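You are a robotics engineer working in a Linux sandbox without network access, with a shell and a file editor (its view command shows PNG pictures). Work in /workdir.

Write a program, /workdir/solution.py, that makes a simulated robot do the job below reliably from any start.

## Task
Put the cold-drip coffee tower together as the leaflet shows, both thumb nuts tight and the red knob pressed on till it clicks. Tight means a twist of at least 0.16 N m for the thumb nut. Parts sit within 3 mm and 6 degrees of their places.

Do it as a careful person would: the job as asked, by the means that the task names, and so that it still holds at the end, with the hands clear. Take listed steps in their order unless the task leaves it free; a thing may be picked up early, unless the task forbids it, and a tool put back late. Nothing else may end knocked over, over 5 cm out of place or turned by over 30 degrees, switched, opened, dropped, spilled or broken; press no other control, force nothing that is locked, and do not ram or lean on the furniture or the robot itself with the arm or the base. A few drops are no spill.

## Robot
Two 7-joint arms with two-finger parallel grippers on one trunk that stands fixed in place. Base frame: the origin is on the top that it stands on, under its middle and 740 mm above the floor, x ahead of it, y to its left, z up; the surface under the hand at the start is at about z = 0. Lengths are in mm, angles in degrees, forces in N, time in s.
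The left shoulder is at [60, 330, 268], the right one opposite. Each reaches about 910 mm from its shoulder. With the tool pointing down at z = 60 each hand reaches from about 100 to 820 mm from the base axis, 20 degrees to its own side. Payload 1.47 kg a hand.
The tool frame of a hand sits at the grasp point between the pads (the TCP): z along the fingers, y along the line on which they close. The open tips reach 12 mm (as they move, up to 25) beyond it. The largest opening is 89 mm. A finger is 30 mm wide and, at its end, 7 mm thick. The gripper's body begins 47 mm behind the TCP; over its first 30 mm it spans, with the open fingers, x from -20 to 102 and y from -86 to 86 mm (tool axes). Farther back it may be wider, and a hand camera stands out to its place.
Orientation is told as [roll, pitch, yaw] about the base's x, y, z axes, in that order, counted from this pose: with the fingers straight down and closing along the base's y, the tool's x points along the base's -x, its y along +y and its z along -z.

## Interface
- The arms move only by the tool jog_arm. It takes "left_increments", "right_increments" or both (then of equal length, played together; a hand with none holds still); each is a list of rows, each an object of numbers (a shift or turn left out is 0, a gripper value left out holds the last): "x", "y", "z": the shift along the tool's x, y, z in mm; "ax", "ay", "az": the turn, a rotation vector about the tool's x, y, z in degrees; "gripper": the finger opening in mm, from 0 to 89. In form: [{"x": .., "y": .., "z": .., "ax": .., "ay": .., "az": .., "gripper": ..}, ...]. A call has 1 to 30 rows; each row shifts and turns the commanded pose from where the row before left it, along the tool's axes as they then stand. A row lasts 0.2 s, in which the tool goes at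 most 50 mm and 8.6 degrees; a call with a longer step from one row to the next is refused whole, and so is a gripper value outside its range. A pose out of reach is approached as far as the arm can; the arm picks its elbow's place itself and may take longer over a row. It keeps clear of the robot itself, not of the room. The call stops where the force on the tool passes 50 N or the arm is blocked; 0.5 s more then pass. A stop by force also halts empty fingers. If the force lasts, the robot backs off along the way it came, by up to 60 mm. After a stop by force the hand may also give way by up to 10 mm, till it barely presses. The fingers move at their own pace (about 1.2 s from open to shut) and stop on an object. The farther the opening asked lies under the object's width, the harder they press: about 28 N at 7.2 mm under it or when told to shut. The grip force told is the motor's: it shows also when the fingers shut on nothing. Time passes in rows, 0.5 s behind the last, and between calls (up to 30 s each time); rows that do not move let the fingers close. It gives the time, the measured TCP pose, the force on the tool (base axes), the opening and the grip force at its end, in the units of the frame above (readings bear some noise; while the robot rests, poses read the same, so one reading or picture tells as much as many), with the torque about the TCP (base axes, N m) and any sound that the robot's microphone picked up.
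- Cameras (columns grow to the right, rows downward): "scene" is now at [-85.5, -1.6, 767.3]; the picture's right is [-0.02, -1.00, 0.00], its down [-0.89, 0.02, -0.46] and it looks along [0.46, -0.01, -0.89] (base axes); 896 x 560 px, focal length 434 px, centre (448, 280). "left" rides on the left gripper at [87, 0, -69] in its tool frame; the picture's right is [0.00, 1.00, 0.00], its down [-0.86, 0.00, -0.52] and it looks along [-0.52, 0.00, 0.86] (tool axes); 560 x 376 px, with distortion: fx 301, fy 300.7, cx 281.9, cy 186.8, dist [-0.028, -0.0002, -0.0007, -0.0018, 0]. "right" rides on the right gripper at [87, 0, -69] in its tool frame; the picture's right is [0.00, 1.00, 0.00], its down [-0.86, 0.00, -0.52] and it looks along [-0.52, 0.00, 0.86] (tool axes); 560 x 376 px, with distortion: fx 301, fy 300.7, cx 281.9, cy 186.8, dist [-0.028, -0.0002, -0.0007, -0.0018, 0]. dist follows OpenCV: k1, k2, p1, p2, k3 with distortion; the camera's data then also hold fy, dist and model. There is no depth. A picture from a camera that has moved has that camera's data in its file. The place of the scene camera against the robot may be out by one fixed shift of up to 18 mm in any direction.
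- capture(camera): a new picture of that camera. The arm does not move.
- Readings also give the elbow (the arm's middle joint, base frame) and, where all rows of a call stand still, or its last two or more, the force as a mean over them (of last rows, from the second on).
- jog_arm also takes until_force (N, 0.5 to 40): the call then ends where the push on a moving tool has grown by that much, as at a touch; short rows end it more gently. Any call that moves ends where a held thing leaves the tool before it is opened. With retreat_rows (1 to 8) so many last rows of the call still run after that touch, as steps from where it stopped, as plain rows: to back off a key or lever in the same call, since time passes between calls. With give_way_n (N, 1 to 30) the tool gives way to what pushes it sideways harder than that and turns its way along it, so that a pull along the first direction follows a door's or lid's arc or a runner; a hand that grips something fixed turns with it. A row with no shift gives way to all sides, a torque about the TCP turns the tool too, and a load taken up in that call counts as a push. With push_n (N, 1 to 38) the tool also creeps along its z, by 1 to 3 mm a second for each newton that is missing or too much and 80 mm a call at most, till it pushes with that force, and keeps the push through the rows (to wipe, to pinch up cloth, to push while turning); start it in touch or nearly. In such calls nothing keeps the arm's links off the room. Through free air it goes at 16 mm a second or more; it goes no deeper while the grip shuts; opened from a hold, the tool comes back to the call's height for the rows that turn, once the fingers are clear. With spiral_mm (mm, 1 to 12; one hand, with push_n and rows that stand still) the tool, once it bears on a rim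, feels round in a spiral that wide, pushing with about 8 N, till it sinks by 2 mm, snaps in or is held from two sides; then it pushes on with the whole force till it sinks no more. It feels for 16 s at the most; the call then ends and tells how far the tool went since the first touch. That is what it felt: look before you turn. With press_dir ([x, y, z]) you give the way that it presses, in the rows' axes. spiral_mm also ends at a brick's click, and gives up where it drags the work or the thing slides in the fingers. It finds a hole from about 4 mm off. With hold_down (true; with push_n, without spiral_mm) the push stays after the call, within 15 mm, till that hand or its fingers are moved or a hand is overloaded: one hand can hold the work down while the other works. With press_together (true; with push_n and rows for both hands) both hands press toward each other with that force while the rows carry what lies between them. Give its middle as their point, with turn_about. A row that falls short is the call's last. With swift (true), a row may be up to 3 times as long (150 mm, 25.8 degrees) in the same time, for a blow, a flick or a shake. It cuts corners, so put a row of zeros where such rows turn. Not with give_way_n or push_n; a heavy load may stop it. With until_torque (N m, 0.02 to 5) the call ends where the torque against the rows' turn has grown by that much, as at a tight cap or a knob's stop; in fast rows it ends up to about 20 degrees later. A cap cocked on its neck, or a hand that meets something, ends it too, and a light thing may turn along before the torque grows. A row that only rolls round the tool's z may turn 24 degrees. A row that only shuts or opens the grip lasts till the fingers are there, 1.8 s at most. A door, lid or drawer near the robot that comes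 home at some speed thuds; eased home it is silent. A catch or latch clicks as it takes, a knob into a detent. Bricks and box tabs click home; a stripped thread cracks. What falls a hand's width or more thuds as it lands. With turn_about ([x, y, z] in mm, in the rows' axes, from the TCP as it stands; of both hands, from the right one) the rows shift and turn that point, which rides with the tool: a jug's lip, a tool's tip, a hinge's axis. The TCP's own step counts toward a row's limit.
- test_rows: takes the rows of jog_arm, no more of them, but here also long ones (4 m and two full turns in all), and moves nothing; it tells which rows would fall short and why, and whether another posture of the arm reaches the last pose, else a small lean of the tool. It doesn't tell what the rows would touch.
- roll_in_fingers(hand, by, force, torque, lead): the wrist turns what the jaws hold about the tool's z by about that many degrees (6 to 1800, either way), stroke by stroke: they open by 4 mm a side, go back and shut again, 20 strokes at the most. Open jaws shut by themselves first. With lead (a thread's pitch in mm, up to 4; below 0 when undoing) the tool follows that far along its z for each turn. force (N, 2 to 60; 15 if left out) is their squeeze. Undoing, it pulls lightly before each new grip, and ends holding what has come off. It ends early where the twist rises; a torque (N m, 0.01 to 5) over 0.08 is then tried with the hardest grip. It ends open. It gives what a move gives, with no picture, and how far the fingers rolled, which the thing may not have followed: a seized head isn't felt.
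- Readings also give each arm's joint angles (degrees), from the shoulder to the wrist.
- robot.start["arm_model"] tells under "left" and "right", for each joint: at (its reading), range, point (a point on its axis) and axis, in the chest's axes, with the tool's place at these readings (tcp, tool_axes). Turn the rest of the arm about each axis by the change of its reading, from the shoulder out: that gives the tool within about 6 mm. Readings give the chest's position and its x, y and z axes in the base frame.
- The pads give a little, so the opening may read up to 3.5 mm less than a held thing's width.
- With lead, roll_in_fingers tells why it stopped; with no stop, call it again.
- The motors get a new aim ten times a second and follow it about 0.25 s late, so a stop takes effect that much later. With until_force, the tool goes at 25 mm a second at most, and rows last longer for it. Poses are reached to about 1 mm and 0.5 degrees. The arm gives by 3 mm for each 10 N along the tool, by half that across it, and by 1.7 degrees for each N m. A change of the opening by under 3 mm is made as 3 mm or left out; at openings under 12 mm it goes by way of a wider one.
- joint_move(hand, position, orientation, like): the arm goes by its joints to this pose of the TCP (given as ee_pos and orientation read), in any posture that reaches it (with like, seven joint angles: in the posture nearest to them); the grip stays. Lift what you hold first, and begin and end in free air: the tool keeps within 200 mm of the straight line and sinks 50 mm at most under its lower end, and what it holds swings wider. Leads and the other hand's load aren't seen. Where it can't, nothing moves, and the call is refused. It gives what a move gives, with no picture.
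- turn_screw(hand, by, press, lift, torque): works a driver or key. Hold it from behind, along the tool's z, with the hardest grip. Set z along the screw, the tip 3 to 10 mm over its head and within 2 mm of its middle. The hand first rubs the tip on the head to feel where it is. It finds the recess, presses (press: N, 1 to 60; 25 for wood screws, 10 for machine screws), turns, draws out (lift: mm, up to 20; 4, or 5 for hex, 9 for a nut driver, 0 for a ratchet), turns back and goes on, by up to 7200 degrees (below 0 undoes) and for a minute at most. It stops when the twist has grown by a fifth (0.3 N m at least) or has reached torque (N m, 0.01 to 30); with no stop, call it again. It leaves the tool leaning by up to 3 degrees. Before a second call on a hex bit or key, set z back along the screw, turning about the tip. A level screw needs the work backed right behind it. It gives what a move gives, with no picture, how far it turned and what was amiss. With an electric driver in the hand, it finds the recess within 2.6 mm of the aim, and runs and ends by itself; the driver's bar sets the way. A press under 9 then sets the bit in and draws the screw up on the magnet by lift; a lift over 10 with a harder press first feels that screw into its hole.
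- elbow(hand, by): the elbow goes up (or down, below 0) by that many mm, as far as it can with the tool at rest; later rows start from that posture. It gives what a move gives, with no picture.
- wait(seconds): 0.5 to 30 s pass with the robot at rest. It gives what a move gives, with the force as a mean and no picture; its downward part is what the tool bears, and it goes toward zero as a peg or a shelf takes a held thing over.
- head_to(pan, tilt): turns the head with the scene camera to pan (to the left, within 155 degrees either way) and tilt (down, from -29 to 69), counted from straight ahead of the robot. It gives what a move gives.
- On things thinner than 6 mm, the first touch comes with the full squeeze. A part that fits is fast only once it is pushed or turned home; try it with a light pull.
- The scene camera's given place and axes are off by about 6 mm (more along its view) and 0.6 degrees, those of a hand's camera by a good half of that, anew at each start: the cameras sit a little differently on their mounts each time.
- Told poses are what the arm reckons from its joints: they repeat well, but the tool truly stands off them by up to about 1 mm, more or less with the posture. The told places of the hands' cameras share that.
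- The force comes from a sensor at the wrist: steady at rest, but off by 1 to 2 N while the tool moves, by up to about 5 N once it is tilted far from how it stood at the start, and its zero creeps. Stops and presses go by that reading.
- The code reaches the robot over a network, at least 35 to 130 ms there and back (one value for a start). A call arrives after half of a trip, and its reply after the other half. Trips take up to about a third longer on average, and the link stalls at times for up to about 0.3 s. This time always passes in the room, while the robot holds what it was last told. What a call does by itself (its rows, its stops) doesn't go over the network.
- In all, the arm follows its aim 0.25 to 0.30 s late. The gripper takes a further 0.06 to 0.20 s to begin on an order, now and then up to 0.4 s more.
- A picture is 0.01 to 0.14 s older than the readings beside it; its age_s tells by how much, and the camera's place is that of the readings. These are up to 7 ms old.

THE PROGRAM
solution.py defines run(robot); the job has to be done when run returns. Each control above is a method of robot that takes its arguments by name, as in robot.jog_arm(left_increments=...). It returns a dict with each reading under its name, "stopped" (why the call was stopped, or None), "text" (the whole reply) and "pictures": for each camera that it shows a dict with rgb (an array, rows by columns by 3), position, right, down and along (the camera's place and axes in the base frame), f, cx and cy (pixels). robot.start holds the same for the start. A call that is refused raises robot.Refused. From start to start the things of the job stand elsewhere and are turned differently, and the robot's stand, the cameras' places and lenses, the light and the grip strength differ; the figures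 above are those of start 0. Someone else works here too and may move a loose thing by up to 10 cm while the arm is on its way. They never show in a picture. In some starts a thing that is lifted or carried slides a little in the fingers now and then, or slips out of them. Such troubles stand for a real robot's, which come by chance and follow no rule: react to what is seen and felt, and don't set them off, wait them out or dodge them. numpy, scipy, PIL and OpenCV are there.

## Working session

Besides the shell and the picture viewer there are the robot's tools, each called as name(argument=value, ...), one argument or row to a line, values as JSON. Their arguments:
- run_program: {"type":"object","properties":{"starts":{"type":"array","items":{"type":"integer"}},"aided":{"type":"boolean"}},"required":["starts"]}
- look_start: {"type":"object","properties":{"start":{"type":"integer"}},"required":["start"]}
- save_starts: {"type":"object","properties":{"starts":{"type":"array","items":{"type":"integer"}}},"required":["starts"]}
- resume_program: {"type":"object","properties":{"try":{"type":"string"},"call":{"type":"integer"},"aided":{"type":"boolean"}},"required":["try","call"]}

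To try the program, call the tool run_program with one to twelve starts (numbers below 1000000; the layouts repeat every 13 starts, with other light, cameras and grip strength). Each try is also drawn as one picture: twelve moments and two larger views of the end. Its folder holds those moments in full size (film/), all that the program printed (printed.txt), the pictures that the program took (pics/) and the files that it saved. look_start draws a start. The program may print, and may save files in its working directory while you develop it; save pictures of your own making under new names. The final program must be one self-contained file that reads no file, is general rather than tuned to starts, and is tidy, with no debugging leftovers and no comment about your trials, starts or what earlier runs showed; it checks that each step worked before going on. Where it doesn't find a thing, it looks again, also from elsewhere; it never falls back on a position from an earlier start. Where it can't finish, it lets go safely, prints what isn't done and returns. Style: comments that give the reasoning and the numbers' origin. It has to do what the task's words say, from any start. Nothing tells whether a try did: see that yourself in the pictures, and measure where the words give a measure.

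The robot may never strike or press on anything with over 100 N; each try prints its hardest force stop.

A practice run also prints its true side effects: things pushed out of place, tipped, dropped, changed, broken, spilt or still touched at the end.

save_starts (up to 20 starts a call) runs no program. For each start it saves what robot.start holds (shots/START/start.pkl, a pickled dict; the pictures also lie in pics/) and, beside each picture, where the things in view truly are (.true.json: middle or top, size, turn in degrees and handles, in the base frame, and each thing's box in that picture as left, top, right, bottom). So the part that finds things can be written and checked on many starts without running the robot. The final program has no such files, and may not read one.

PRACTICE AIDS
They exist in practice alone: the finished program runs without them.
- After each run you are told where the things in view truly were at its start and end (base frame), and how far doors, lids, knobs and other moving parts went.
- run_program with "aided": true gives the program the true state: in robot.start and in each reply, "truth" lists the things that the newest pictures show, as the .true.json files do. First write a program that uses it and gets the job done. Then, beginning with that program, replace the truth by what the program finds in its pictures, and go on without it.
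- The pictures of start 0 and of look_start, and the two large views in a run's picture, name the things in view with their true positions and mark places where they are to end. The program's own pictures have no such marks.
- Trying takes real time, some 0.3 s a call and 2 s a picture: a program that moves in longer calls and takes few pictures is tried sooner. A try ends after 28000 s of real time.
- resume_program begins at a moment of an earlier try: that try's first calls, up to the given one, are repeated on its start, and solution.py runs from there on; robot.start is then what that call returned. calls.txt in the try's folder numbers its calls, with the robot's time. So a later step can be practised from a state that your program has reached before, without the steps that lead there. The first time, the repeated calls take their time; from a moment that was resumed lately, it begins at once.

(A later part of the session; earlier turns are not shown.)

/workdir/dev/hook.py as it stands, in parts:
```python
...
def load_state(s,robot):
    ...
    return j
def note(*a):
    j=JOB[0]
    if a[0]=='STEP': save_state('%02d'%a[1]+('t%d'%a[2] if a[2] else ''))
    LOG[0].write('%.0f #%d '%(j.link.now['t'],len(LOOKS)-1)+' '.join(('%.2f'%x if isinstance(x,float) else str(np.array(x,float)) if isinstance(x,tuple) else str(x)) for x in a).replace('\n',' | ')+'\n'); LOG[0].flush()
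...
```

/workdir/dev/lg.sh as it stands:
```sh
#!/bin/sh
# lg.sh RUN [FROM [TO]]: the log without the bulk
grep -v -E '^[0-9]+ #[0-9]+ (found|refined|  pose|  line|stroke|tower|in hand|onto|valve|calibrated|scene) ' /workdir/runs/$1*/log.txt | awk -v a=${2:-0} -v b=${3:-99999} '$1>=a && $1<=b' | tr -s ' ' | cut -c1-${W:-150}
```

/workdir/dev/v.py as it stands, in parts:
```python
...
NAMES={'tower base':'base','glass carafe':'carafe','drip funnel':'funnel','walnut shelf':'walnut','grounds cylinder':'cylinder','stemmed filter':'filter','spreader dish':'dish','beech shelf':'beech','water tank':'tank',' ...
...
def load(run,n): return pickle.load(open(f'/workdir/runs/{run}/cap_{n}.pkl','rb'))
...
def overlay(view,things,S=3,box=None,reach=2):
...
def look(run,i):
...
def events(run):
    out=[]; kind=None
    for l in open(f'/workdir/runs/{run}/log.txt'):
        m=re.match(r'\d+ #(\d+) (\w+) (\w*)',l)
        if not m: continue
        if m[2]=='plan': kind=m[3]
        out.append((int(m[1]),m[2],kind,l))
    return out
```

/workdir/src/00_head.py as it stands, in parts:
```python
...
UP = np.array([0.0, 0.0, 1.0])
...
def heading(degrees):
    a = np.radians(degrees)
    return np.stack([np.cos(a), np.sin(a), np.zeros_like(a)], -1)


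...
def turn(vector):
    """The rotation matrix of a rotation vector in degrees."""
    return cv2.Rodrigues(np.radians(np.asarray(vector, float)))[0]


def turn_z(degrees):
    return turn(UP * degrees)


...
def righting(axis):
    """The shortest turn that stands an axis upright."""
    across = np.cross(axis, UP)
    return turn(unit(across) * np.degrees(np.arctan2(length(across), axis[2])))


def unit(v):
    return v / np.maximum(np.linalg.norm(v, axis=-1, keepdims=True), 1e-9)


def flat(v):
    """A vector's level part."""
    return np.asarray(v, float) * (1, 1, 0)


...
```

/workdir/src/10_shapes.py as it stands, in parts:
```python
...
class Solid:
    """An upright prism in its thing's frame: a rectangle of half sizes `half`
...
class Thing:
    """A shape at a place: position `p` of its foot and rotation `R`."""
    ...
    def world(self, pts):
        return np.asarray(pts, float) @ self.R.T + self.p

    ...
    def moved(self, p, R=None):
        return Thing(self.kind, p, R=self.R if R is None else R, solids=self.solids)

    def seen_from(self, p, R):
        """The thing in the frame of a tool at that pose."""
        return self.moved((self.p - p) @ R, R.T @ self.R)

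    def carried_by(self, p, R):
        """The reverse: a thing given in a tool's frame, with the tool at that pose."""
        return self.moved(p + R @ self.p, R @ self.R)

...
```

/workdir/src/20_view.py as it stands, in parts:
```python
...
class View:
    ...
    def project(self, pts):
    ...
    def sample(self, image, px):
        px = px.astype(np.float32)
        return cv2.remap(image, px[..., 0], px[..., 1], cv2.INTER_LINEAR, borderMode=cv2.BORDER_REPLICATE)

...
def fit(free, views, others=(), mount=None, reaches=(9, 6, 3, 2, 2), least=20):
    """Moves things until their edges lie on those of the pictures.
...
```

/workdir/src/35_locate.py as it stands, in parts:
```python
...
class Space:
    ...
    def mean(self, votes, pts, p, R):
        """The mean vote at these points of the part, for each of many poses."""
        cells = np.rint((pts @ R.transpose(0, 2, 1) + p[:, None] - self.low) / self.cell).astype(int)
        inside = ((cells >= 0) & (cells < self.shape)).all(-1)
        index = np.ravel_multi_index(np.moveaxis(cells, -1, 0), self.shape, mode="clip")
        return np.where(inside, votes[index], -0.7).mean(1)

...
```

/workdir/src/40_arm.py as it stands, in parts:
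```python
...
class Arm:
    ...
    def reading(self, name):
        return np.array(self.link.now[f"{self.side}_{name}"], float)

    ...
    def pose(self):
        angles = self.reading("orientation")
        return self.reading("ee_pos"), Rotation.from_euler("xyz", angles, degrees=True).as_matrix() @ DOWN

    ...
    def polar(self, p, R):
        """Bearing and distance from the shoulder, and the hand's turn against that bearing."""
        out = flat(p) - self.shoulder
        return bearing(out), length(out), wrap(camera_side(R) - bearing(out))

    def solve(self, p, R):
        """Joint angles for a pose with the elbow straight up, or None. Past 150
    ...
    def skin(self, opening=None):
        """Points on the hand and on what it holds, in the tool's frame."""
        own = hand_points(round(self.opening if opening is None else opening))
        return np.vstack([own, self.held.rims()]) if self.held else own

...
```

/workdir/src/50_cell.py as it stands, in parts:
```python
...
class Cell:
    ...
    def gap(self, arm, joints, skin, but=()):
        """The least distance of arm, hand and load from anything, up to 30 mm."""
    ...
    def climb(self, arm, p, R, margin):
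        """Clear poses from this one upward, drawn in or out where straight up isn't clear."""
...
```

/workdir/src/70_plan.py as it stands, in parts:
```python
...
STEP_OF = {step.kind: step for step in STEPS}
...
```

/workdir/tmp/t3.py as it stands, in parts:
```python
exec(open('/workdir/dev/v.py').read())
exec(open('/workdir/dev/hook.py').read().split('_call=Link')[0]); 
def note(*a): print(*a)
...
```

View /workdir/tmp/a.png

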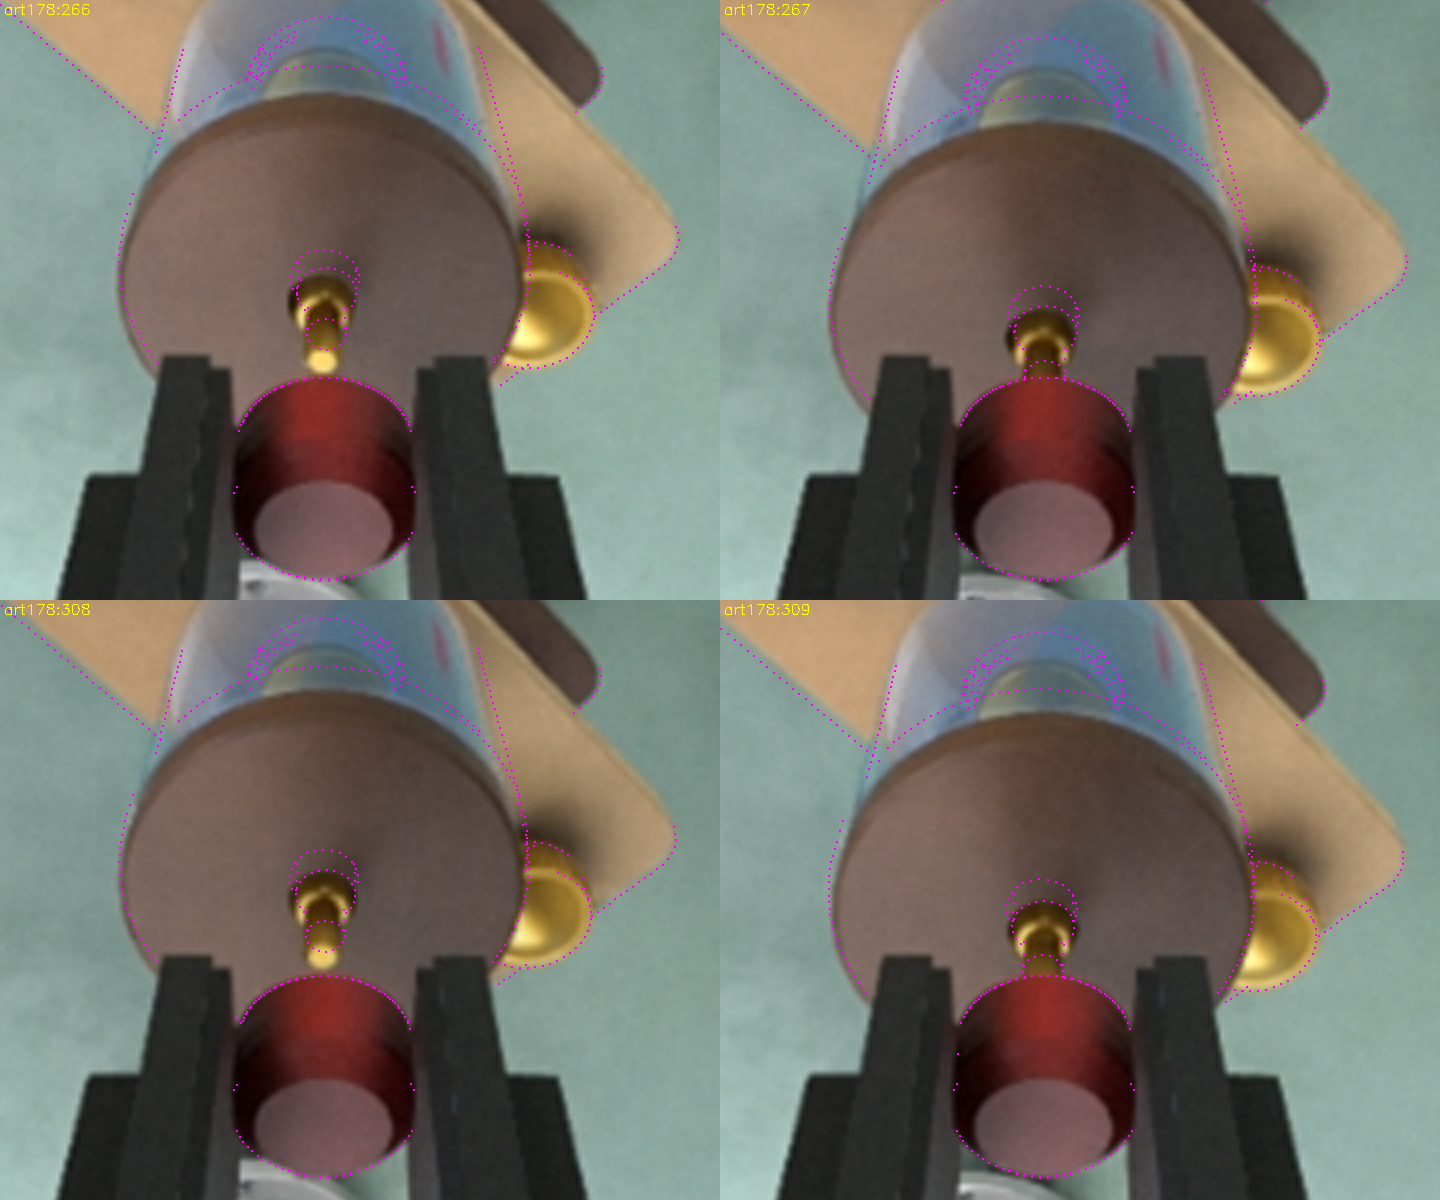

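```bash
cd /workdir; cat > dev/t_onto.py <<'E'
"""refit of the part that takes the next one, on all logged measuring looks"""
exec(open('/workdir/dev/v.py').read())
kinds=sys.argv[1:] or ['knob']
def refit(part,view,others,base,lean):
    ideal=part.moved(flat(base.p)+part.p[2]*UP,righting(part.R[:,2])@part.R)
    spread=(1.5,1.5,0.2,lean,lean,0 if part.is_round else 0.3)
    r=[(fit([(t,spread)],[view],others,reaches=(7,5,3,2,2))[0],t) for t in (part.moved(part.p),ideal)]
    s,b=max(r,key=first); part.p,part.R=b.p,b.R
    return r
ims=[]
for run in sorted(glob.glob('/workdir/runs/01[5-9]*')):
    run=run.split('/')[-1]
    if not os.path.exists(f'/workdir/runs/{run}/log.txt'): continue
    ev=events(run)
    for i,what,kind,l in ev:
        if what!='onto' or kind not in kinds: continue
        for k in (i-1,i):
            o=look(run,k)
            if o.held is None or o.side=='scene': continue
            base=o.tower[0]; b=base.moved(base.p); fit([(b,(3,3,.3,.1,.1,1))],[o.view],o.tower[1:]+o.loose+[o.held],reaches=(6,4,3,2,2))
            riders=[p.seen_from(base.p,base.R) for p in o.tower]
            for p,r in zip(o.tower,riders): m=r.carried_by(flat(b.p),turn_z(b.yaw)); p.p,p.R=m.p,m.R
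            onto=next(t for t in o.tower if t.kind==STEP_OF[kind].onto); was=onto.world((0,0,onto.height))
            out=''
            for part in ([o.tower[-1]] if kind=='knob' else [])+[onto]:
                r=refit(part,o.view,[t for t in o.tower if t is not part]+[o.held],base,float(os.environ.get('L',.1)))
                out+=' | '+part.kind+' '+' '.join('%.2f %s'%(s,(t.world((0,0,t.height))-base.p)[:2]) for s,t in r)
            tr=[np.array(t['centre'][:2]) for n in (onto.kind,'base') for t in o.d['truth'] or [] if NAMES.get(t['name'])==n]
            print(run[-3:],k,'was',(was-base.p)[:2],out,'true',tr[0]-tr[1] if len(tr)==2 else None)
            if os.environ.get('P'):
                c=o.view.project(onto.world((0,0,onto.height-5))).round().astype(int)
                im=overlay(o.view,o.tower+[o.held],4,(c[0]-25,c[1]-28,c[0]+25,c[1]+22)).copy(); cv2.putText(im,f'{run[-3:]}:{k}',(3,14),0,.5,(0,255,255),1); ims.append(im)
if ims:
    ims+=[np.zeros_like(ims[0])]*(-len(ims)%6); cv2.imwrite('/workdir/tmp/a.png',np.vstack([np.hstack(ims[k:k+6]) for k in range(0,len(ims),6)]))
E
P=1 python3 dev/t_onto.py knob
```

```text
130 106 was [-0.59 -1.1 ]  | lid 0.99 [-0.52 -1.34] 0.99 [-0.54 -1.31] | valve 0.41 [-0.74 -0.8 ] 0.41 [-0.66 -0.59] true [ 0. -1.]
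130 107 was [-0.59 -1.1 ]  | lid 0.99 [-0.33 -1.3 ] 0.99 [-0.36 -1.28] | valve 0.43 [-0.85 -1.01] 0.35 [-0.61 -0.36] true [ 0. -1.]
135 120 was [0.36 0.68]  | lid 0.85 [0.14 1.5 ] 0.85 [0.12 1.49] | valve 0.41 [-0.67  1.23] 0.35 [-0.35  1.01] true [1. 0.]
135 121 was [0.36 0.68]  | lid 0.79 [-0.26  1.53] 0.78 [-0.28  1.52] | valve 0.44 [-0.15  1.04] 0.40 [-0.32  1.03] true [1. 0.]
139 134 was [-0.04 -1.97]  | lid 0.86 [ 0.47 -1.42] 0.85 [ 0.45 -1.4 ] | valve 0.50 [-0.26 -1.94] 0.44 [-0.08 -1.58] true [1. 0.]
139 135 was [-0.04 -1.97]  | lid 0.80 [ 0.51 -1.55] 0.80 [ 0.49 -1.52] | valve 0.51 [-0.46 -2.16] 0.55 [-0.05 -1.6 ] true [1. 0.]
143 117 was [0.13 1.12]  | lid 0.96 [0.33 0.97] 0.95 [0.29 0.96] | valve 0.43 [-0.34  1.09] 0.41 [0.14 0.42] true [1. 0.]
143 118 was [0.14 1.14]  | lid 0.95 [0.2  1.11] 0.95 [0.17 1.11] | valve 0.38 [-0.97  1.44] 0.46 [-0.03  0.34] true [1. 0.]
145 124 was [ 0.97 -0.17]  | lid 0.94 [ 1.21 -1.94] 0.96 [ 1.21 -1.95] | valve 0.44 [3.41 0.47] 0.44 [ 1.95 -1.3 ] true [ 1. -1.]
145 125 was [ 0.96 -0.17]  | lid 0.95 [ 1.34 -2.05] 0.95 [ 1.34 -2.06] | valve 0.43 [ 2.11 -1.12] 0.52 [ 1.22 -2.02] true [ 1. -1.]
146 120 was [-0.42 -0.89]  | lid 0.94 [ 0.01 -0.5 ] 0.94 [ 0.01 -0.5 ] | valve 0.45 [-0.45 -0.81] 0.51 [ 0.14 -0.25] true [ 0. -1.]
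146 121 was [-0.42 -0.89]  | lid 0.93 [-0.07 -0.66] 0.93 [-0.08 -0.67] | valve 0.48 [-0.74 -1.35] 0.33 [-0.07 -0.52] true [ 0. -1.]
148 108 was [0.51 1.42]  | lid 0.87 [-0.27  0.99] 0.87 [-0.32  1.01] | valve 0.54 [-0.66  1.72] 0.51 [0.44 1.  ] true [0. 1.]
148 109 was [0.51 1.42]  | lid 0.83 [-0.17  0.98] 0.84 [-0.26  1.01] | valve 0.42 [-0.73  1.68] 0.41 [-0.86  1.44] true [0. 1.]
174 193 was [-0.45  1.34]  | lid 0.63 [-0.42  0.87] 0.46 [-0.53  0.96] | valve 0.32 [-1.03  1.66] 0.34 [0.44 0.74] true [0. 1.]
174 194 was [-0.47  1.35]  | lid 0.61 [-0.17  0.85] 0.48 [-0.27  0.94] | valve 0.34 [-1.17  1.65] 0.31 [0.63 0.85] true [0. 1.]
178 266 was [1.67 1.53]  | lid 0.94 [-0.61 -1.4 ] 0.94 [-0.6  -1.44] | valve 0.37 [1.42 1.5 ] 0.47 [-0.02 -1.04] true [-1. -2.]
178 267 was [1.67 1.53]  | lid 0.96 [-0.57 -1.47] 0.95 [-0.57 -1.5 ] | valve 0.33 [1.41 1.22] 0.34 [1.2  0.94] true [-1. -2.]
178 308 was [1.46 1.3 ]  | lid 0.94 [-0.31 -1.47] 0.93 [-0.3  -1.51] | valve 0.41 [1.33 1.16] 0.39 [1.14 0.89] true [-1. -2.]
178 309 was [1.46 1.3 ]  | lid 0.94 [-0.58 -0.83] 0.96 [-0.56 -0.88] | valve 0.41 [1.12 1.79] 0.41 [0.92 1.56] true [-1. -2.]
178 380 was [1.23 1.56]  | lid 0.76 [0.35 1.47] 0.76 [0.33 1.4 ] | valve 0.57 [0.01 1.8 ] 0.46 [0.36 0.36] true [ 0. -1.]
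```

View /workdir/tmp/a.png

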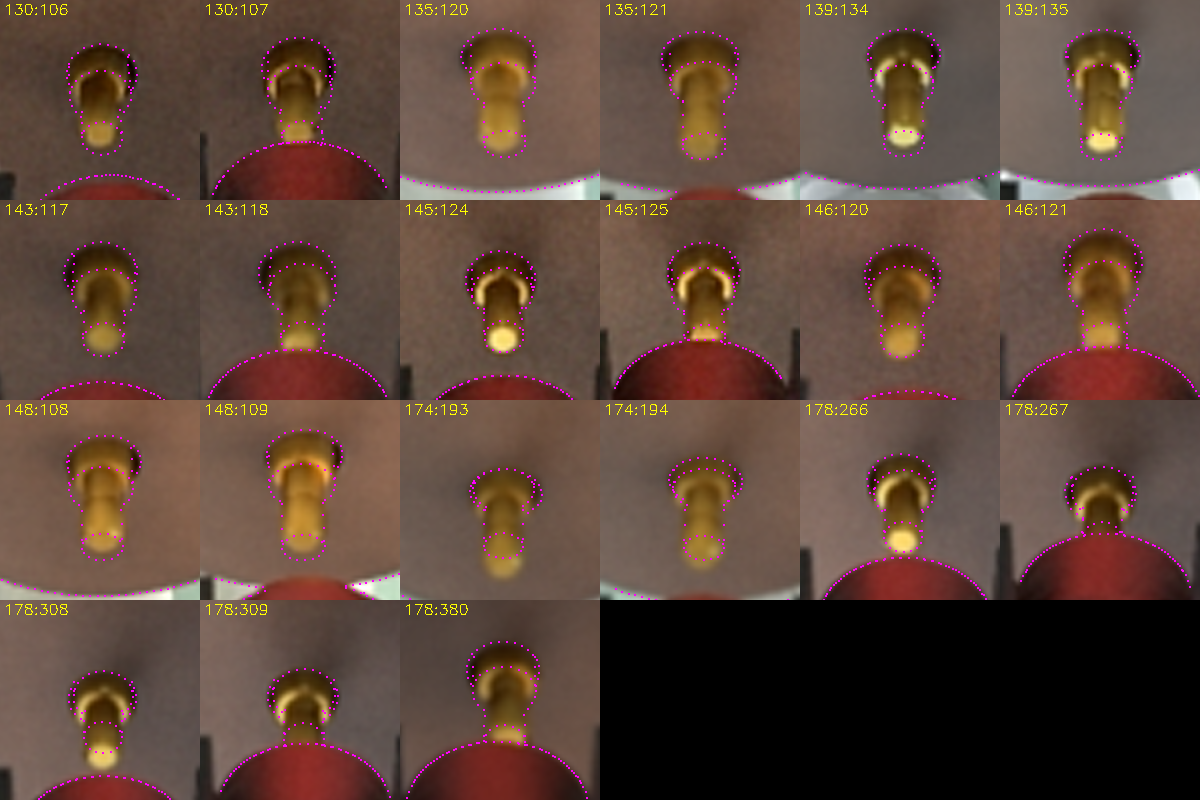

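```bash
cd /workdir; for k in funnel cylinder filter dish tank valve lid; do echo == $k; python3 dev/t_onto.py $k | tr -s ' ' | awk 'NR%2==0' | tail -14; done
```

```text
== funnel
130 34 was [ 0.56 -0.16] | carafe 0.64 [-0.09 -0.83] 0.64 [-0.07 -0.88] true [0. 0.]
131 35 was [ 0.33 -0.49] | carafe 0.66 [ 0.11 -0.09] 0.66 [ 0.17 -0.07] true [1. 0.]
135 48 was [-1.14 0.28] | carafe 0.65 [0.78 0.16] 0.65 [0.68 0.14] true [0. 0.]
139 34 was [ 0.64 -0.82] | carafe 0.64 [ 1.01 -0.38] 0.65 [ 1.04 -0.35] true [ 1. -1.]
143 34 was [ 0.35 -0.47] | carafe 0.64 [ 0.05 -0.95] 0.64 [ 0.03 -0.94] true [0. 0.]
145 34 was [-0.58 0.34] | carafe 0.67 [-0.94 0.78] 0.67 [-0.94 0.8 ] true [0. 0.]
146 47 was [0.57 0.8 ] | carafe 0.63 [0.08 0.56] 0.64 [0.05 0.52] true [1. 1.]
148 38 was [-2.41 0.55] | carafe 0.66 [-1.03 -0.2 ] 0.67 [-1.08 -0.22] true [-1. 0.]
161 50 was [0.18 0.65] | carafe 0.63 [0.21 0.59] 0.62 [0.18 0.57] true [0. 1.]
169 41 was [0.3 0.06] | carafe 0.63 [0.26 0.18] 0.63 [0.22 0.17] true [0. 1.]
171 37 was [0.29 0.18] | carafe 0.57 [ 0.05 -0.4 ] 0.59 [-0.09 -0.43] true [ 0. -1.]
171 50 was [ 0.05 -0.39] | carafe 0.59 [-0.71 -0.37] 0.59 [-0.82 -0.41] true [ 0. -1.]
174 38 was [-2.64 0.23] | carafe 0.63 [-1.13 -0.48] 0.63 [-1.18 -0.5 ] true [0. 0.]
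178 50 was [-0.78 -0.82] | carafe 0.62 [-0.99 -0.12] 0.63 [-1.02 -0.21] true [-1. 0.]
== cylinder
135 65 was [ 0.64 -0.17] | walnut 0.86 [ 0.55 -0.24] 0.86 [ 0.54 -0.21] true [0. 0.]
135 66 was [ 0.65 -0.24] | walnut 0.85 [ 0.54 -0.26] 0.85 [ 0.53 -0.23] true [0. 0.]
135 67 was [ 0.64 -0.28] | walnut 0.87 [ 0.56 -0.3 ] 0.87 [ 0.55 -0.27] true [0. 0.]
139 46 was [ 0.12 -0.3 ] | walnut 0.76 [0.15 0.03] 0.75 [0.14 0.04] true [0. 0.]
143 46 was [0.18 0.24] | walnut 0.70 [0.27 0.17] 0.67 [0.22 0.15] true [0. 0.]
145 46 was [-0.07 -0.11] | walnut 0.68 [-0.33 0.31] 0.71 [-0.36 0.34] true [ 1. -1.]
146 59 was [0.22 0.52] | walnut 0.65 [-0.01 0.24] 0.66 [-0.08 0.07] true [1. 0.]
148 51 was [0.09 0.23] | walnut 0.78 [-0.14 0.43] 0.79 [-0.14 0.4 ] true [0. 0.]
161 62 was [-0.11 0.78] | walnut 0.72 [-0.03 0.69] 0.73 [-0.05 0.62] true [0. 0.]
169 60 was [ 0.84 -0.59] | walnut 0.76 [ 0.42 -0.69] 0.77 [ 0.33 -0.73] true [0. 0.]
171 65 was [-0.1 0.49] | walnut 0.73 [-0.26 0.03] 0.74 [-0.26 0.02] true [ 1. -1.]
171 78 was [-0.26 0.05] | walnut 0.75 [-0.39 -0.19] 0.76 [-0.39 -0.2 ] true [ 0. -1.]
174 50 was [0.04 0.83] | walnut 0.75 [-0.02 0.74] 0.76 [-0.05 0.66] true [-1. 1.]
178 78 was [0.27 0.27] | walnut 0.62 [ 0.6 -0.21] 0.63 [ 0.61 -0.23] true [0. 0.]
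== filter
139 61 was [-0.22 1.45] | cylinder 0.63 [-0.08 1.55] 0.61 [-0.05 1.48] true [0. 1.]
139 62 was [-0.06 1.55] | cylinder 0.58 [-0.68 1.3 ] 0.60 [-0.67 1.25] true [-1. 1.]
139 63 was [-0.62 1.33] | cylinder 0.62 [-0.27 1.59] 0.61 [-0.23 1.5 ] true [0. 1.]
139 64 was [-0.26 1.6 ] | cylinder 0.65 [-0.5 1.54] 0.63 [-0.47 1.47] true [0. 1.]
139 65 was [-0.46 1.54] | cylinder 0.62 [-0.37 1.65] 0.61 [-0.33 1.56] true [0. 2.]
139 87 was [-0.34 1.64] | cylinder 0.72 [-0.68 1.05] 0.70 [-0.7 1.02] true [-1. 1.]
143 56 was [-1.2 1.75] | cylinder 0.66 [-1.21 1.83] 0.65 [-1.19 1.8 ] true [-1. 2.]
145 56 was [-1.36 2.53] | cylinder 0.69 [-0.65 0.93] 0.69 [-0.61 0.87] true [0. 1.]
146 69 was [-1.78 -1.39] | cylinder 0.65 [-2.53 -1.63] 0.65 [-2.49 -1.6 ] true [-1. -1.]
148 57 was [1.04 0.57] | cylinder 0.74 [0.55 0.52] 0.73 [0.52 0.52] true [1. 0.]
161 68 was [-1.04 1.5 ] | cylinder 0.66 [-0.88 1.27] 0.68 [-0.8 1.23] true [-1. 1.]
171 84 was [-1.49 2.07] | cylinder 0.72 [-1.5 0.29] 0.71 [-1.47 0.25] true [0. 0.]
174 56 was [-1.39 2.11] | cylinder 0.64 [-1.51 1.71] 0.65 [-1.47 1.71] true [-1. 1.]
178 88 was [-0.59 1.66] | cylinder 0.67 [-0.62 1.62] 0.64 [-0.64 1.6 ] true [0. 1.]
== dish
130 65 was [ 1.4 -0.47] | filter 0.92 [ 1.19 -0.42] 0.92 [1.21 0.12] true [1. 0.]
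135 79 was [ 2.49 -0.23] | filter 0.90 [1.88 0.17] 0.88 [1.81 0.21] true [2. 0.]
139 93 was [0.18 2.33] | filter 0.93 [0.13 1.75] 0.94 [0.19 1.9 ] true [0. 2.]
143 62 was [0.67 0.24] | filter 0.88 [0.25 0.58] 0.92 [-0.13 0.98] true [0. 1.]
145 62 was [0.72 2.27] | filter 0.91 [0.57 1.82] 0.97 [0.47 1.21] true [1. 1.]
146 75 was [-0.09 -0.14] | filter 0.88 [-0.52 -0.44] 0.90 [-1.24 -0.77] true [ 0. -1.]
148 63 was [ 3.02 -0.68] | filter 0.92 [ 2.14 -0.43] 0.96 [1.4 0.09] true [2. 0.]
161 74 was [1. 0.1] | filter 0.96 [1.02 0.11] 0.94 [0.32 0.54] true [0. 0.]
171 93 was [0.76 2. ] | filter 0.93 [1.64 2.29] 0.92 [1.02 1.49] true [1. 1.]
171 117 was [1.58 2.24] | filter 0.89 [0.92 2.3 ] 0.91 [0.69 1.59] true [1. 1.]
174 62 was [0.29 0.44] | filter 0.90 [0.82 0.49] 0.90 [0.28 0.86] true [-1. 0.]
178 110 was [ 0.9 -0.54] | filter 0.95 [ 0.82 -0.45] 0.93 [0.42 0.3 ] true [1. 0.]
== tank
130 89 was [0.2 0.66] | beech 0.69 [-0.07 -0.49] 0.69 [-0.06 -0.5 ] true [ 0. -1.]
135 103 was [ 0.11 -0.05] | beech 0.65 [-0.02 -0.04] 0.65 [-0.03 -0.02] true [0. 0.]
139 117 was [ 0.55 -0.2 ] | beech 0.63 [ 0.2 -0.11] 0.66 [ 0.2 -0.11] true [0. 0.]
143 100 was [0.61 0.2 ] | beech 0.73 [0.91 0.89] 0.73 [0.89 0.9 ] true [1. 0.]
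145 94 was [ 0.04 -0.21] | beech 0.57 [ 0.4 -0.43] 0.57 [ 0.43 -0.4 ] true [ 1. -1.]
146 103 was [0.26 0.56] | beech 0.52 [ 0.61 -0.55] 0.52 [ 0.57 -0.66] true [0. 0.]
148 91 was [-0.04 0.87] | beech 0.65 [1.08 0.39] 0.64 [1.08 0.39] true [-1. 1.]
174 159 was [ 0.46 -0.31] | beech 0.64 [0.47 0.14] 0.64 [0.47 0.19] true [0. 0.]
174 168 was [0.46 0.13] | beech 0.66 [0.18 0.2 ] 0.66 [0.18 0.22] true [0. 0.]
178 187 was [ 0.02 -0.39] | beech 0.63 [ 0.28 -0.52] 0.63 [ 0.28 -0.5 ] true [ 0. -1.]
== valve
130 95 was [-0.88 -0.56] | tank 0.63 [-0.65 -1.01] 0.66 [-0.56 -0.9 ] true [ 0. -1.]
135 109 was [ 0.48 -0.1 ] | tank 0.65 [ 0.67 -0.82] 0.59 [ 0.54 -0.9 ] true [0. 0.]
139 123 was [-1.14 -2.69] | tank 0.68 [ 0.23 -1.32] 0.70 [ 0.32 -1.19] true [1. 0.]
143 106 was [0.12 0.69] | tank 0.63 [0.1 0.16] 0.66 [0.12 0.15] true [ 1. -1.]
145 100 was [ 0.81 -0.08] | tank 0.69 [ 1.4 -1.91] 0.73 [ 1.27 -1.88] true [ 1. -1.]
146 109 was [-0.58 -0.33] | tank 0.57 [-0.48 -0.53] 0.58 [-0.48 -0.59] true [-1. -1.]
148 97 was [1.35 0.67] | tank 0.82 [0.21 0.2 ] 0.79 [0.11 0.14] true [0. 1.]
174 174 was [0.06 0.44] | tank 0.75 [ 0.47 -0.82] 0.75 [ 0.46 -0.81] true [1. 0.]
178 217 was [ 0.17 -0.32] | tank 0.38 [ 0.8 -3.07] 0.36 [ 0.72 -2.99] true [ 1. -2.]
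== lid
130 101 was [-0.16 -1.03] | valve 0.74 [-0.76 -0.87] 0.76 [-0.69 -0.47] true [ 0. -1.]
135 115 was [1.23 0.3 ] | valve 0.87 [0.3 0.7] 0.87 [0.03 1.04] true [1. 0.]
139 129 was [-0.16 -1.37] | valve 0.76 [-0.28 -2.37] 0.74 [ 0.17 -1.81] true [1. 0.]
143 112 was [0.33 1.19] | valve 0.69 [0.11 1.12] 0.69 [0.25 0.78] true [1. 0.]
145 119 was [ 1.72 -1.46] | valve 0.85 [0.98 0.25] 0.63 [ 0.48 -0.23] true [ 1. -2.]
146 115 was [ 0.51 -1.35] | valve 0.70 [-0.6 -1.01] 0.73 [-0.74 -0.68] true [ 0. -1.]
148 103 was [0.02 0.33] | valve 0.80 [0.5 1.45] 0.79 [0.4 1.41] true [0. 1.]
174 185 was [-0.28 0.74] | valve 0.74 [-1.69 2.09] 0.70 [-1.27 1.91] true [0. 1.]
178 248 was [2.98 2.06] | valve 0.70 [1.42 1.74] 0.84 [0.92 1.37] true [1. 0.]
```

```bash
cd /workdir; cat > dev/t_pin.py <<'E'
exec(open('/workdir/dev/v.py').read())
ims=[]
for run in sorted(glob.glob('/workdir/runs/0[12][0-9]*')):
    run=run.split('/')[-1]
    if run<'015' or not os.path.exists(f'/workdir/runs/{run}/log.txt'): continue
    for i,what,kind,l in events(run):
        if what!='onto' or kind!='knob': continue
        for k in (i-1,i):
            o=look(run,k)
            if o.held is None or o.side=='scene': continue
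            lid=o.tower[-1]; rest=[t for t in o.tower if t.kind not in('lid','valve')]+[o.held]
            s,=fit([(lid,(1.5,1.5,.2,.1,.1,0))],[o.view],rest,reaches=(7,5,3,2,2))
            c=flat(lid.world((0,0,lid.height)))
            Z=float(os.environ.get('Z',0))
            pin=Thing('pin',c+(178+Z)*UP,solids=[Solid('brass',94,98,4),Solid('brass',98,107.5,2.45)])
            s2,=fit([(pin,(.5,.5,.2,0,0,0))],[o.view],rest+[lid],reaches=(3,2,2))
            cam=unit(flat(o.view.eye-c)); d=pin.p-c
            print(run[-3:],k,'lid %.2f pin %.2f'%(s,s2),'toward cam %.2f side %.2f'%(d@cam,d@np.cross(UP,cam)))
            c=o.view.project(pin.world((0,0,pin.height-5))).round().astype(int)
            im=overlay(o.view,[lid,pin,o.held],5,(c[0]-20,c[1]-22,c[0]+20,c[1]+18)).copy(); cv2.putText(im,f'{run[-3:]}:{k}',(3,14),0,.5,(0,255,255),1); ims.append(im)
ims+=[np.zeros_like(ims[0])]*(-len(ims)%6); cv2.imwrite('/workdir/tmp/a.png',np.vstack([np.hstack(ims[k:k+6]) for k in range(0,len(ims),6)]))
E
python3 dev/t_pin.py
```

```text
130 106 lid 0.94 pin 0.46 toward cam 0.34 side 0.26
130 107 lid 0.97 pin 0.49 toward cam 0.28 side 0.03
135 120 lid 0.83 pin 0.50 toward cam 0.20 side -0.04
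135 121 lid 0.77 pin 0.53 toward cam 0.18 side -0.04
139 134 lid 0.84 pin 0.50 toward cam 0.38 side 0.08
139 135 lid 0.78 pin 0.45 toward cam 0.32 side 0.28
143 117 lid 0.94 pin 0.52 toward cam 0.27 side -0.09
143 118 lid 0.89 pin 0.38 toward cam 0.18 side -0.10
145 124 lid 0.91 pin 0.37 toward cam -0.08 side -0.25
145 125 lid 0.94 pin 0.41 toward cam 0.06 side -0.06
146 120 lid 0.93 pin 0.52 toward cam 0.23 side 0.08
146 121 lid 0.88 pin 0.45 toward cam 0.22 side 0.04
148 108 lid 0.86 pin 0.48 toward cam 0.14 side 0.12
148 109 lid 0.81 pin 0.46 toward cam 0.12 side 0.05
174 193 lid 0.61 pin 0.24 toward cam 0.00 side 0.14
174 194 lid 0.59 pin 0.24 toward cam -0.01 side 0.06
178 266 lid 0.95 pin 0.53 toward cam 0.30 side -0.18
178 267 lid 0.92 pin 0.65 toward cam 0.19 side 0.11
178 308 lid 0.92 pin 0.52 toward cam 0.24 side 0.02
178 309 lid 0.93 pin 0.67 toward cam 0.19 side -0.05
178 380 lid 0.89 pin 0.56 toward cam 0.05 side -0.06
```

View /workdir/tmp/a.png

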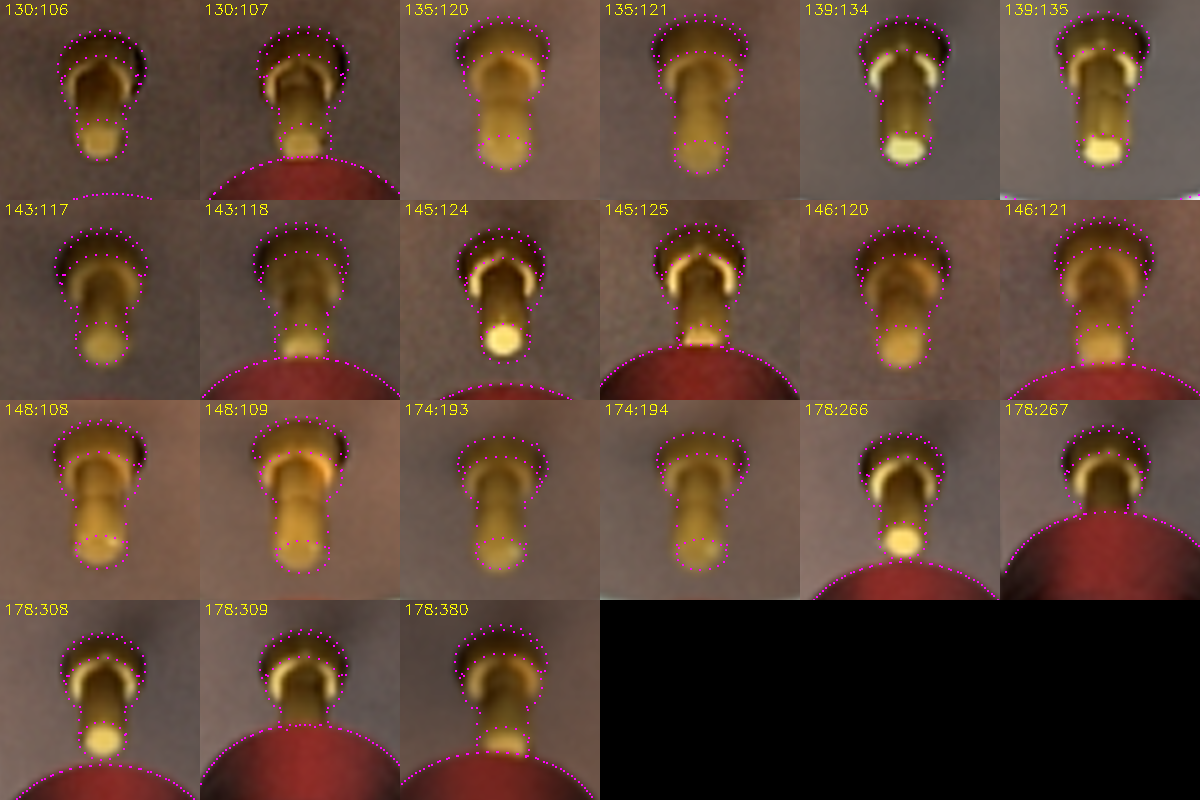

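```bash
cd /workdir; sh dev/lg.sh 019_start169 480 1100 | head -30; cat > tmp/t1.py <<'E'
exec(open('/workdir/dev/v.py').read())
ims=[]
for k in range(65,70):
    o=look('019_start169',k); c=o.view.project(np.array([445.,223,10])).round().astype(int); print(k,o.side,o.view.eye,c)
    im=cv2.copyMakeBorder(o.view.rgb[:,:,::-1],200,200,200,200,0)[c[1]+130:c[1]+270,c[0]+130:c[0]+270]
    if im.shape[:2]==(140,140): ims.append(cv2.resize(im,None,fx=2.2,fy=2.2,interpolation=cv2.INTER_CUBIC))
cv2.imwrite('tmp/a.png',np.hstack(ims))
E
python3 tmp/t1.py
```

```text
506 #54 down True 0.79 [350.1 19.9 141.7] [-0.3 -0.1 -0.5]
513 #55 check 0.82 [ 0.78 -0.5 118.65] 0.59
513 #55 STEP 3 0
513 #55 plan cylinder left [ 0. 0. 42. 320. 62.] 9.65 True
520 #57 hover 0.87 [364.69 130.13 -0.12] -0.00
531 #58 held 0.88 [-0.76 0.17 67.12] -0.03 41.20
535 #58 place [ 0. 0. 42. 310. 54.] 7.94
559 #60 down True 26.27 [350.7 19.4 191.6] [-1. 0.1 -0.1]
565 #60 down True -0.83 [348.6 22.2 164.5] [ 0.7 -0.7 0. ]
572 #61 check 0.72 [-1.64 1.26 97.24] 0.25
572 #61 STEP 4 0
572 #61 plan filter right [ 15. 0. 6. 160. 26.] 8.99 False
598 #63 hover 0.88 [ 88.13 127.94 0.08] -0.00
608 #64 held 0.67 [-15.75 0.24 80.27] 14.93 6.00
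611 #64 TEST filter 55 40 [370. 180. 0.]
621 #64 TROUBLE released []
621 #64 STEP 4 1
664 #69 located filter [369.63 179.63 20. ] 5 0.29878727 [472.27 259.17 117.65] 80.33
664 #69 EXAMINED filter False [([445.0, 223.0, 10.0], 102, 112.0)]
807 #85 EXAMINED filter False [([445.0, 223.0, 10.0], 102, 112.0)]
834 #87 TROUBLE the right hand has no clear way []
834 #87 STEP 4 2
834 #87 TROUBLE the right hand has no clear way []
834 #87 STEP 4 3
834 #87 TROUBLE the right hand has no clear way []
834 #87 STEP 4 4
834 #87 TROUBLE the right hand has no clear way []
834 #87 STEP 4 5
834 #87 TROUBLE the right hand has no clear way []
834 #87 END cpu 218.17
65 right [186.97 151.01 199.8 ] [310 229]
66 left [195.21  99.08 205.04] [293 234]
67 left [434.69  -0.44 205.44] [195 191]
68 left [550.15 244.81 205.83] [263  93]
69 left [320.42 364.8  204.65] [384 158]
```

View /workdir/tmp/a.png

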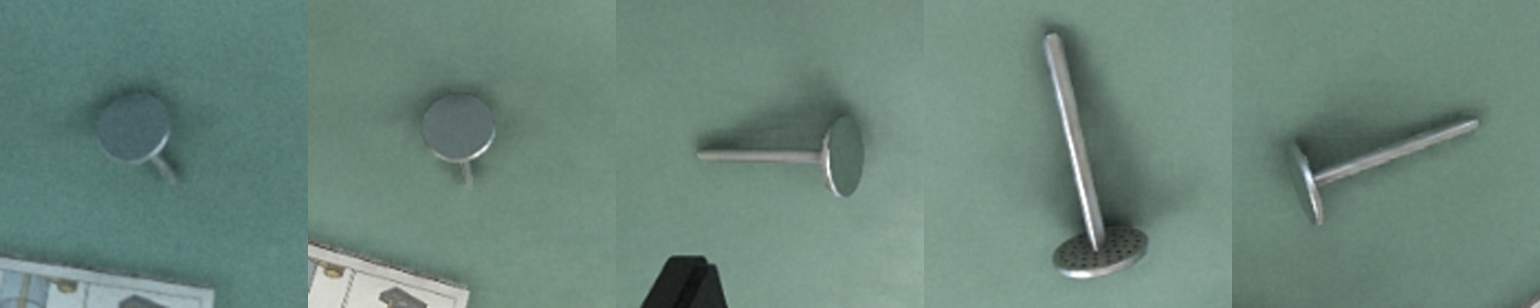

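```bash
cd /workdir; cat > tmp/t1.py <<'E'
exec(open('/workdir/dev/v.py').read())
os_=[look('019_start169',k) for k in range(65,70)]; views=[o.view for o in os_]; o=os_[-1]
known=o.tower+o.loose
best=None
for az in range(0,360,15):
    R=turn_z(az)@turn((0,102,0)); t=Thing('filter',np.array([445.,223,10])-R[:,2]*36,R=R)
    f,=fit([(t,(4,4,4,8,8,0))],views,known,reaches=(9,6,4,3,2,2),least=100)
    if best is None or f>best[0]: best=(f,t,az)
f,t,az=best; print(f,t.middle,t.lean,az)
for v in views:
    for name,pts in (('stem',np.c_[np.zeros((8,2)),np.linspace(15,68,8)]),('disc',10*heading(np.arange(0,360,45))+UP)):
        px=v.project(t.world(pts))[None]; print(name,v.sample(v.tint,px)[0].mean(0),{k:round(float(v.sample(v.odds[k],px).mean()),2) for k in('table','white','glass','black','green')})
E
python3 tmp/t1.py
```

```text
0.6311881188118812 [445.38 223.29   9.48] 103.16548467646754 45
stem [ 0.1   0.06 -0.08] {'table': 0.03, 'white': 0.37, 'glass': 0.43, 'black': 0.1, 'green': 0.0}
disc [ 0.03  0.08 -0.22] {'table': 0.15, 'white': 0.02, 'glass': 0.62, 'black': 0.08, 'green': 0.0}
stem [ 0.09  0.06 -0.13] {'table': 0.04, 'white': 0.21, 'glass': 0.59, 'black': 0.1, 'green': 0.0}
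disc [ 0.05  0.09 -0.22] {'table': 0.04, 'white': 0.02, 'glass': 0.78, 'black': 0.08, 'green': 0.0}
stem [ 0.13  0.06 -0.03] {'table': 0.03, 'white': 0.59, 'glass': 0.23, 'black': 0.1, 'green': 0.0}
disc [-0.    0.01 -0.24] {'table': 0.87, 'white': 0.01, 'glass': 0.07, 'black': 0.02, 'green': 0.01}
stem [0.17 0.05 0.01] {'table': 0.0, 'white': 0.86, 'glass': 0.03, 'black': 0.07, 'green': 0.0}
disc [ 0.09 -0.   -0.65] {'table': 0.22, 'white': 0.02, 'glass': 0.02, 'black': 0.63, 'green': 0.0}
stem [0.15 0.08 0.11] {'table': 0.0, 'white': 0.81, 'glass': 0.13, 'black': 0.04, 'green': 0.0}
disc [ 0.05  0.04 -0.14] {'table': 0.53, 'white': 0.2, 'glass': 0.2, 'black': 0.03, 'green': 0.0}
```

```bash
cd /workdir; ls runs/019_start169/ | grep state; cat dev/t_plan.py | head -30; cat > dev/st.py <<'E'
"""load a saved state offline"""
exec(open('/workdir/dev/v.py').read())
_n=note
src=open('/workdir/dev/hook.py').read(); exec(src[:src.index('def note(')])
def state(pattern):
    return load_state(pickle.load(open(sorted(glob.glob('/workdir/runs/'+pattern))[-1],'rb')),None)
E
cat > tmp/t2.py <<'E'
exec(open('/workdir/dev/st.py').read())
j=state('019_start169/state_04t2*'); a=j.arms[1]
print(a.pose[0],a.polar(*a.pose),a.reading('joint angles'),a.solve(*a.pose),a.home,j.arms[0].is_parked)
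sk=a.skin(); print(j.gap(a,a.reading('joint angles'),sk),j.gap(a,a.solve(*a.aim),sk))
for m in(20,7):
    up=j.climb(a,*a.aim,m); print([p.round() for p,_ in up])
    for q in up[::3]: print(q[0],[round(j.gap(a,x,sk)) for x in np.linspace(a.solve(*q),a.home,12)])
E
python3 tmp/t2.py
```

```text
state_00_call84.pkl
state_00t1_call101.pkl
state_01_call161.pkl
state_02_call191.pkl
state_02t1_call210.pkl
state_03_call262.pkl
state_04_call293.pkl
state_04t1_call313.pkl
state_04t2_call433.pkl
state_04t3_call433.pkl
state_04t4_call433.pkl
state_04t5_call433.pkl
exec(open('/workdir/dev/v.py').read())
import json
class Fake: pass
for n in map(int,sys.argv[1:]):
    r=Fake(); r.start=pickle.load(open(f'/workdir/shots/{n}/start.pkl','rb')); j=Job(r)
    tr=[]
    for m in (n,n+13,n+26):
      for f in glob.glob(f'/workdir/shots/{m}/pics/*.true.json'):
        for t in json.load(open(f))['things']:
            if not any(t['name']==s['name'] and length(np.subtract(t['centre'],s['centre']))<15 for s in tr): tr.append(t)
    ts=truth_things(tr); j.tower=[t for t in ts if t.kind=='base']; j.loose=[t for t in ts if t.kind!='base']
    for k,p in {1:('filter',(86,-7,0)),5:('carafe',(138,422,0)),9:('filter',(220,242,0)),7:('knob',(93,14,0))}.items():
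        if k==n%13: j.loose.append(Thing(*p))
    j.outline_table(View(r.start['pictures']['scene']))
    def setarm(a,q):
        p,R=a.chain(q)[:2]; j.link.now[a.side+'_ee_pos']=p; j.link.now[a.side+'_orientation']=Rotation.from_matrix(R@DOWN).as_euler('xyz',degrees=True); j.link.now[a.side+'_joint angles']=q; a.aim=(p,R)
    for a in j.arms:
        setarm(a,a.solve(a.shoulder+(230,0,540),tool_axes(0)))
        a.swing=lambda q,a=a:setarm(a,q); a.go=lambda poses,a=a,**k:setarm(a,a.solve(*poses[-1]) if a.solve(*poses[-1]) is not None else a.reading('joint angles'))
    out=[]; t0=time.time()
    def pick(t,g):
        a=g.arm; w=j.way_to(t,g); j.travel(a,*w[-1]); a.held=between_pads(t.seen_from(*w[0])); j.loose.remove(t); a.grasp=g; j.link.now[a.side+'_grip_width']=g.width
        out.append('%s:%s%s%s %.0f'%(t.kind[:4],a.side[0],'' if not g.tilt else '(%d)'%g.tilt,'' if not g.shift else '[%d]'%g.shift,g.score))
    def put_down(a,seat):
        spot,g=j.plan_rest(a,seat); p,R=rest_pose(a.held,spot,g); j.travel(a,*way_out(a.held.kind,p,R)[-1]); t=a.held.carried_by(p,R); a.held=None
        out[-1]+='->%d,%d,z%.0f(%d)lean%d'%(*t.p[:2],t.rims()[:,2].min(),g.tilt,t.lean)
        if t.lean>60 and t.kind not in('lid','dish','funnel'): j.loose.append(lie(t.kind,t.middle,bearing(t.R[:,2]),90))
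        else: j.loose.append(Thing(t.kind,spot,t.yaw))
    def lie(kind,p,az,lean):
        t=Thing(kind,(0,0,0),R=turn_z(az)@turn((0,lean,0))); t.p=flat(p)-flat(t.middle); t.p[2]-=t.rims()[:,2].min(); return t
[ -76.4 -364.   165.1] (-166.01314943321123, 140.67071479167225, 19.93903136224128) [-156.3  -57.9   -3.3  168.    -5.9   84.6  -10.3] [-159.86  -57.79    0.    168.08   -3.64   84.29  -12.94] [-50.01 -30.39  -0.    90.16   0.   120.23  -0.  ] True
30.0 30.0
[array([ -76., -364.,  166.]), array([ -76., -364.,  191.]), array([ -76., -364.,  216.]), array([ -76., -364.,  241.]), array([ -76., -364.,  266.]), array([ -76., -364.,  291.]), array([ -76., -364.,  316.]), array([ -76., -364.,  341.]), array([ -76., -364.,  366.]), array([ -76., -364.,  391.]), array([ -76., -364.,  416.]), array([ -76., -364.,  441.]), array([ -76., -364.,  466.]), array([ -76., -364.,  491.]), array([ -76., -364.,  516.]), array([ -76., -364.,  541.])]
[ -75.7  -364.47  165.72] [30, 30, 25, 0, -17, -24, -19, -5, 21, 30, 30, 30]
[ -75.7  -364.47  240.72] [30, 30, 30, 11, -4, -9, -5, 8, 30, 30, 30, 30]
[ -75.7  -364.47  315.72] [30, 30, 30, 17, 3, -2, 2, 14, 30, 30, 30, 30]
[ -75.7  -364.47  390.72] [30, 30, 30, 20, 6, 2, 5, 17, 30, 30, 30, 30]
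[ -75.7  -364.47  465.72] [30, 30, 30, 21, 8, 3, 7, 18, 30, 30, 30, 30]
[ -75.7  -364.47  540.72] [30, 30, 30, 21, 7, 3, 7, 18, 30, 30, 30, 30]
[array([ -76., -364.,  166.]), array([ -76., -364.,  191.]), array([ -76., -364.,  216.]), array([ -76., -364.,  241.]), array([ -76., -364.,  266.]), array([ -76., -364.,  291.]), array([ -76., -364.,  316.]), array([ -76., -364.,  341.]), array([ -76., -364.,  366.]), array([ -76., -364.,  391.]), array([ -76., -364.,  416.]), array([ -76., -364.,  441.]), array([ -76., -364.,  466.]), array([ -76., -364.,  491.]), array([ -76., -364.,  516.]), array([ -76., -364.,  541.])]
[ -75.7  -364.47  165.72] [30, 30, 25, 0, -17, -24, -19, -5, 21, 30, 30, 30]
[ -75.7  -364.47  240.72] [30, 30, 30, 11, -4, -9, -5, 8, 30, 30, 30, 30]
[ -75.7  -364.47  315.72] [30, 30, 30, 17, 3, -2, 2, 14, 30, 30, 30, 30]
[ -75.7  -364.47  390.72] [30, 30, 30, 20, 6, 2, 5, 17, 30, 30, 30, 30]
[ -75.7  -364.47  465.72] [30, 30, 30, 21, 8, 3, 7, 18, 30, 30, 30, 30]
[ -75.7  -364.47  540.72] [30, 30, 30, 21, 7, 3, 7, 18, 30, 30, 30, 30]
```

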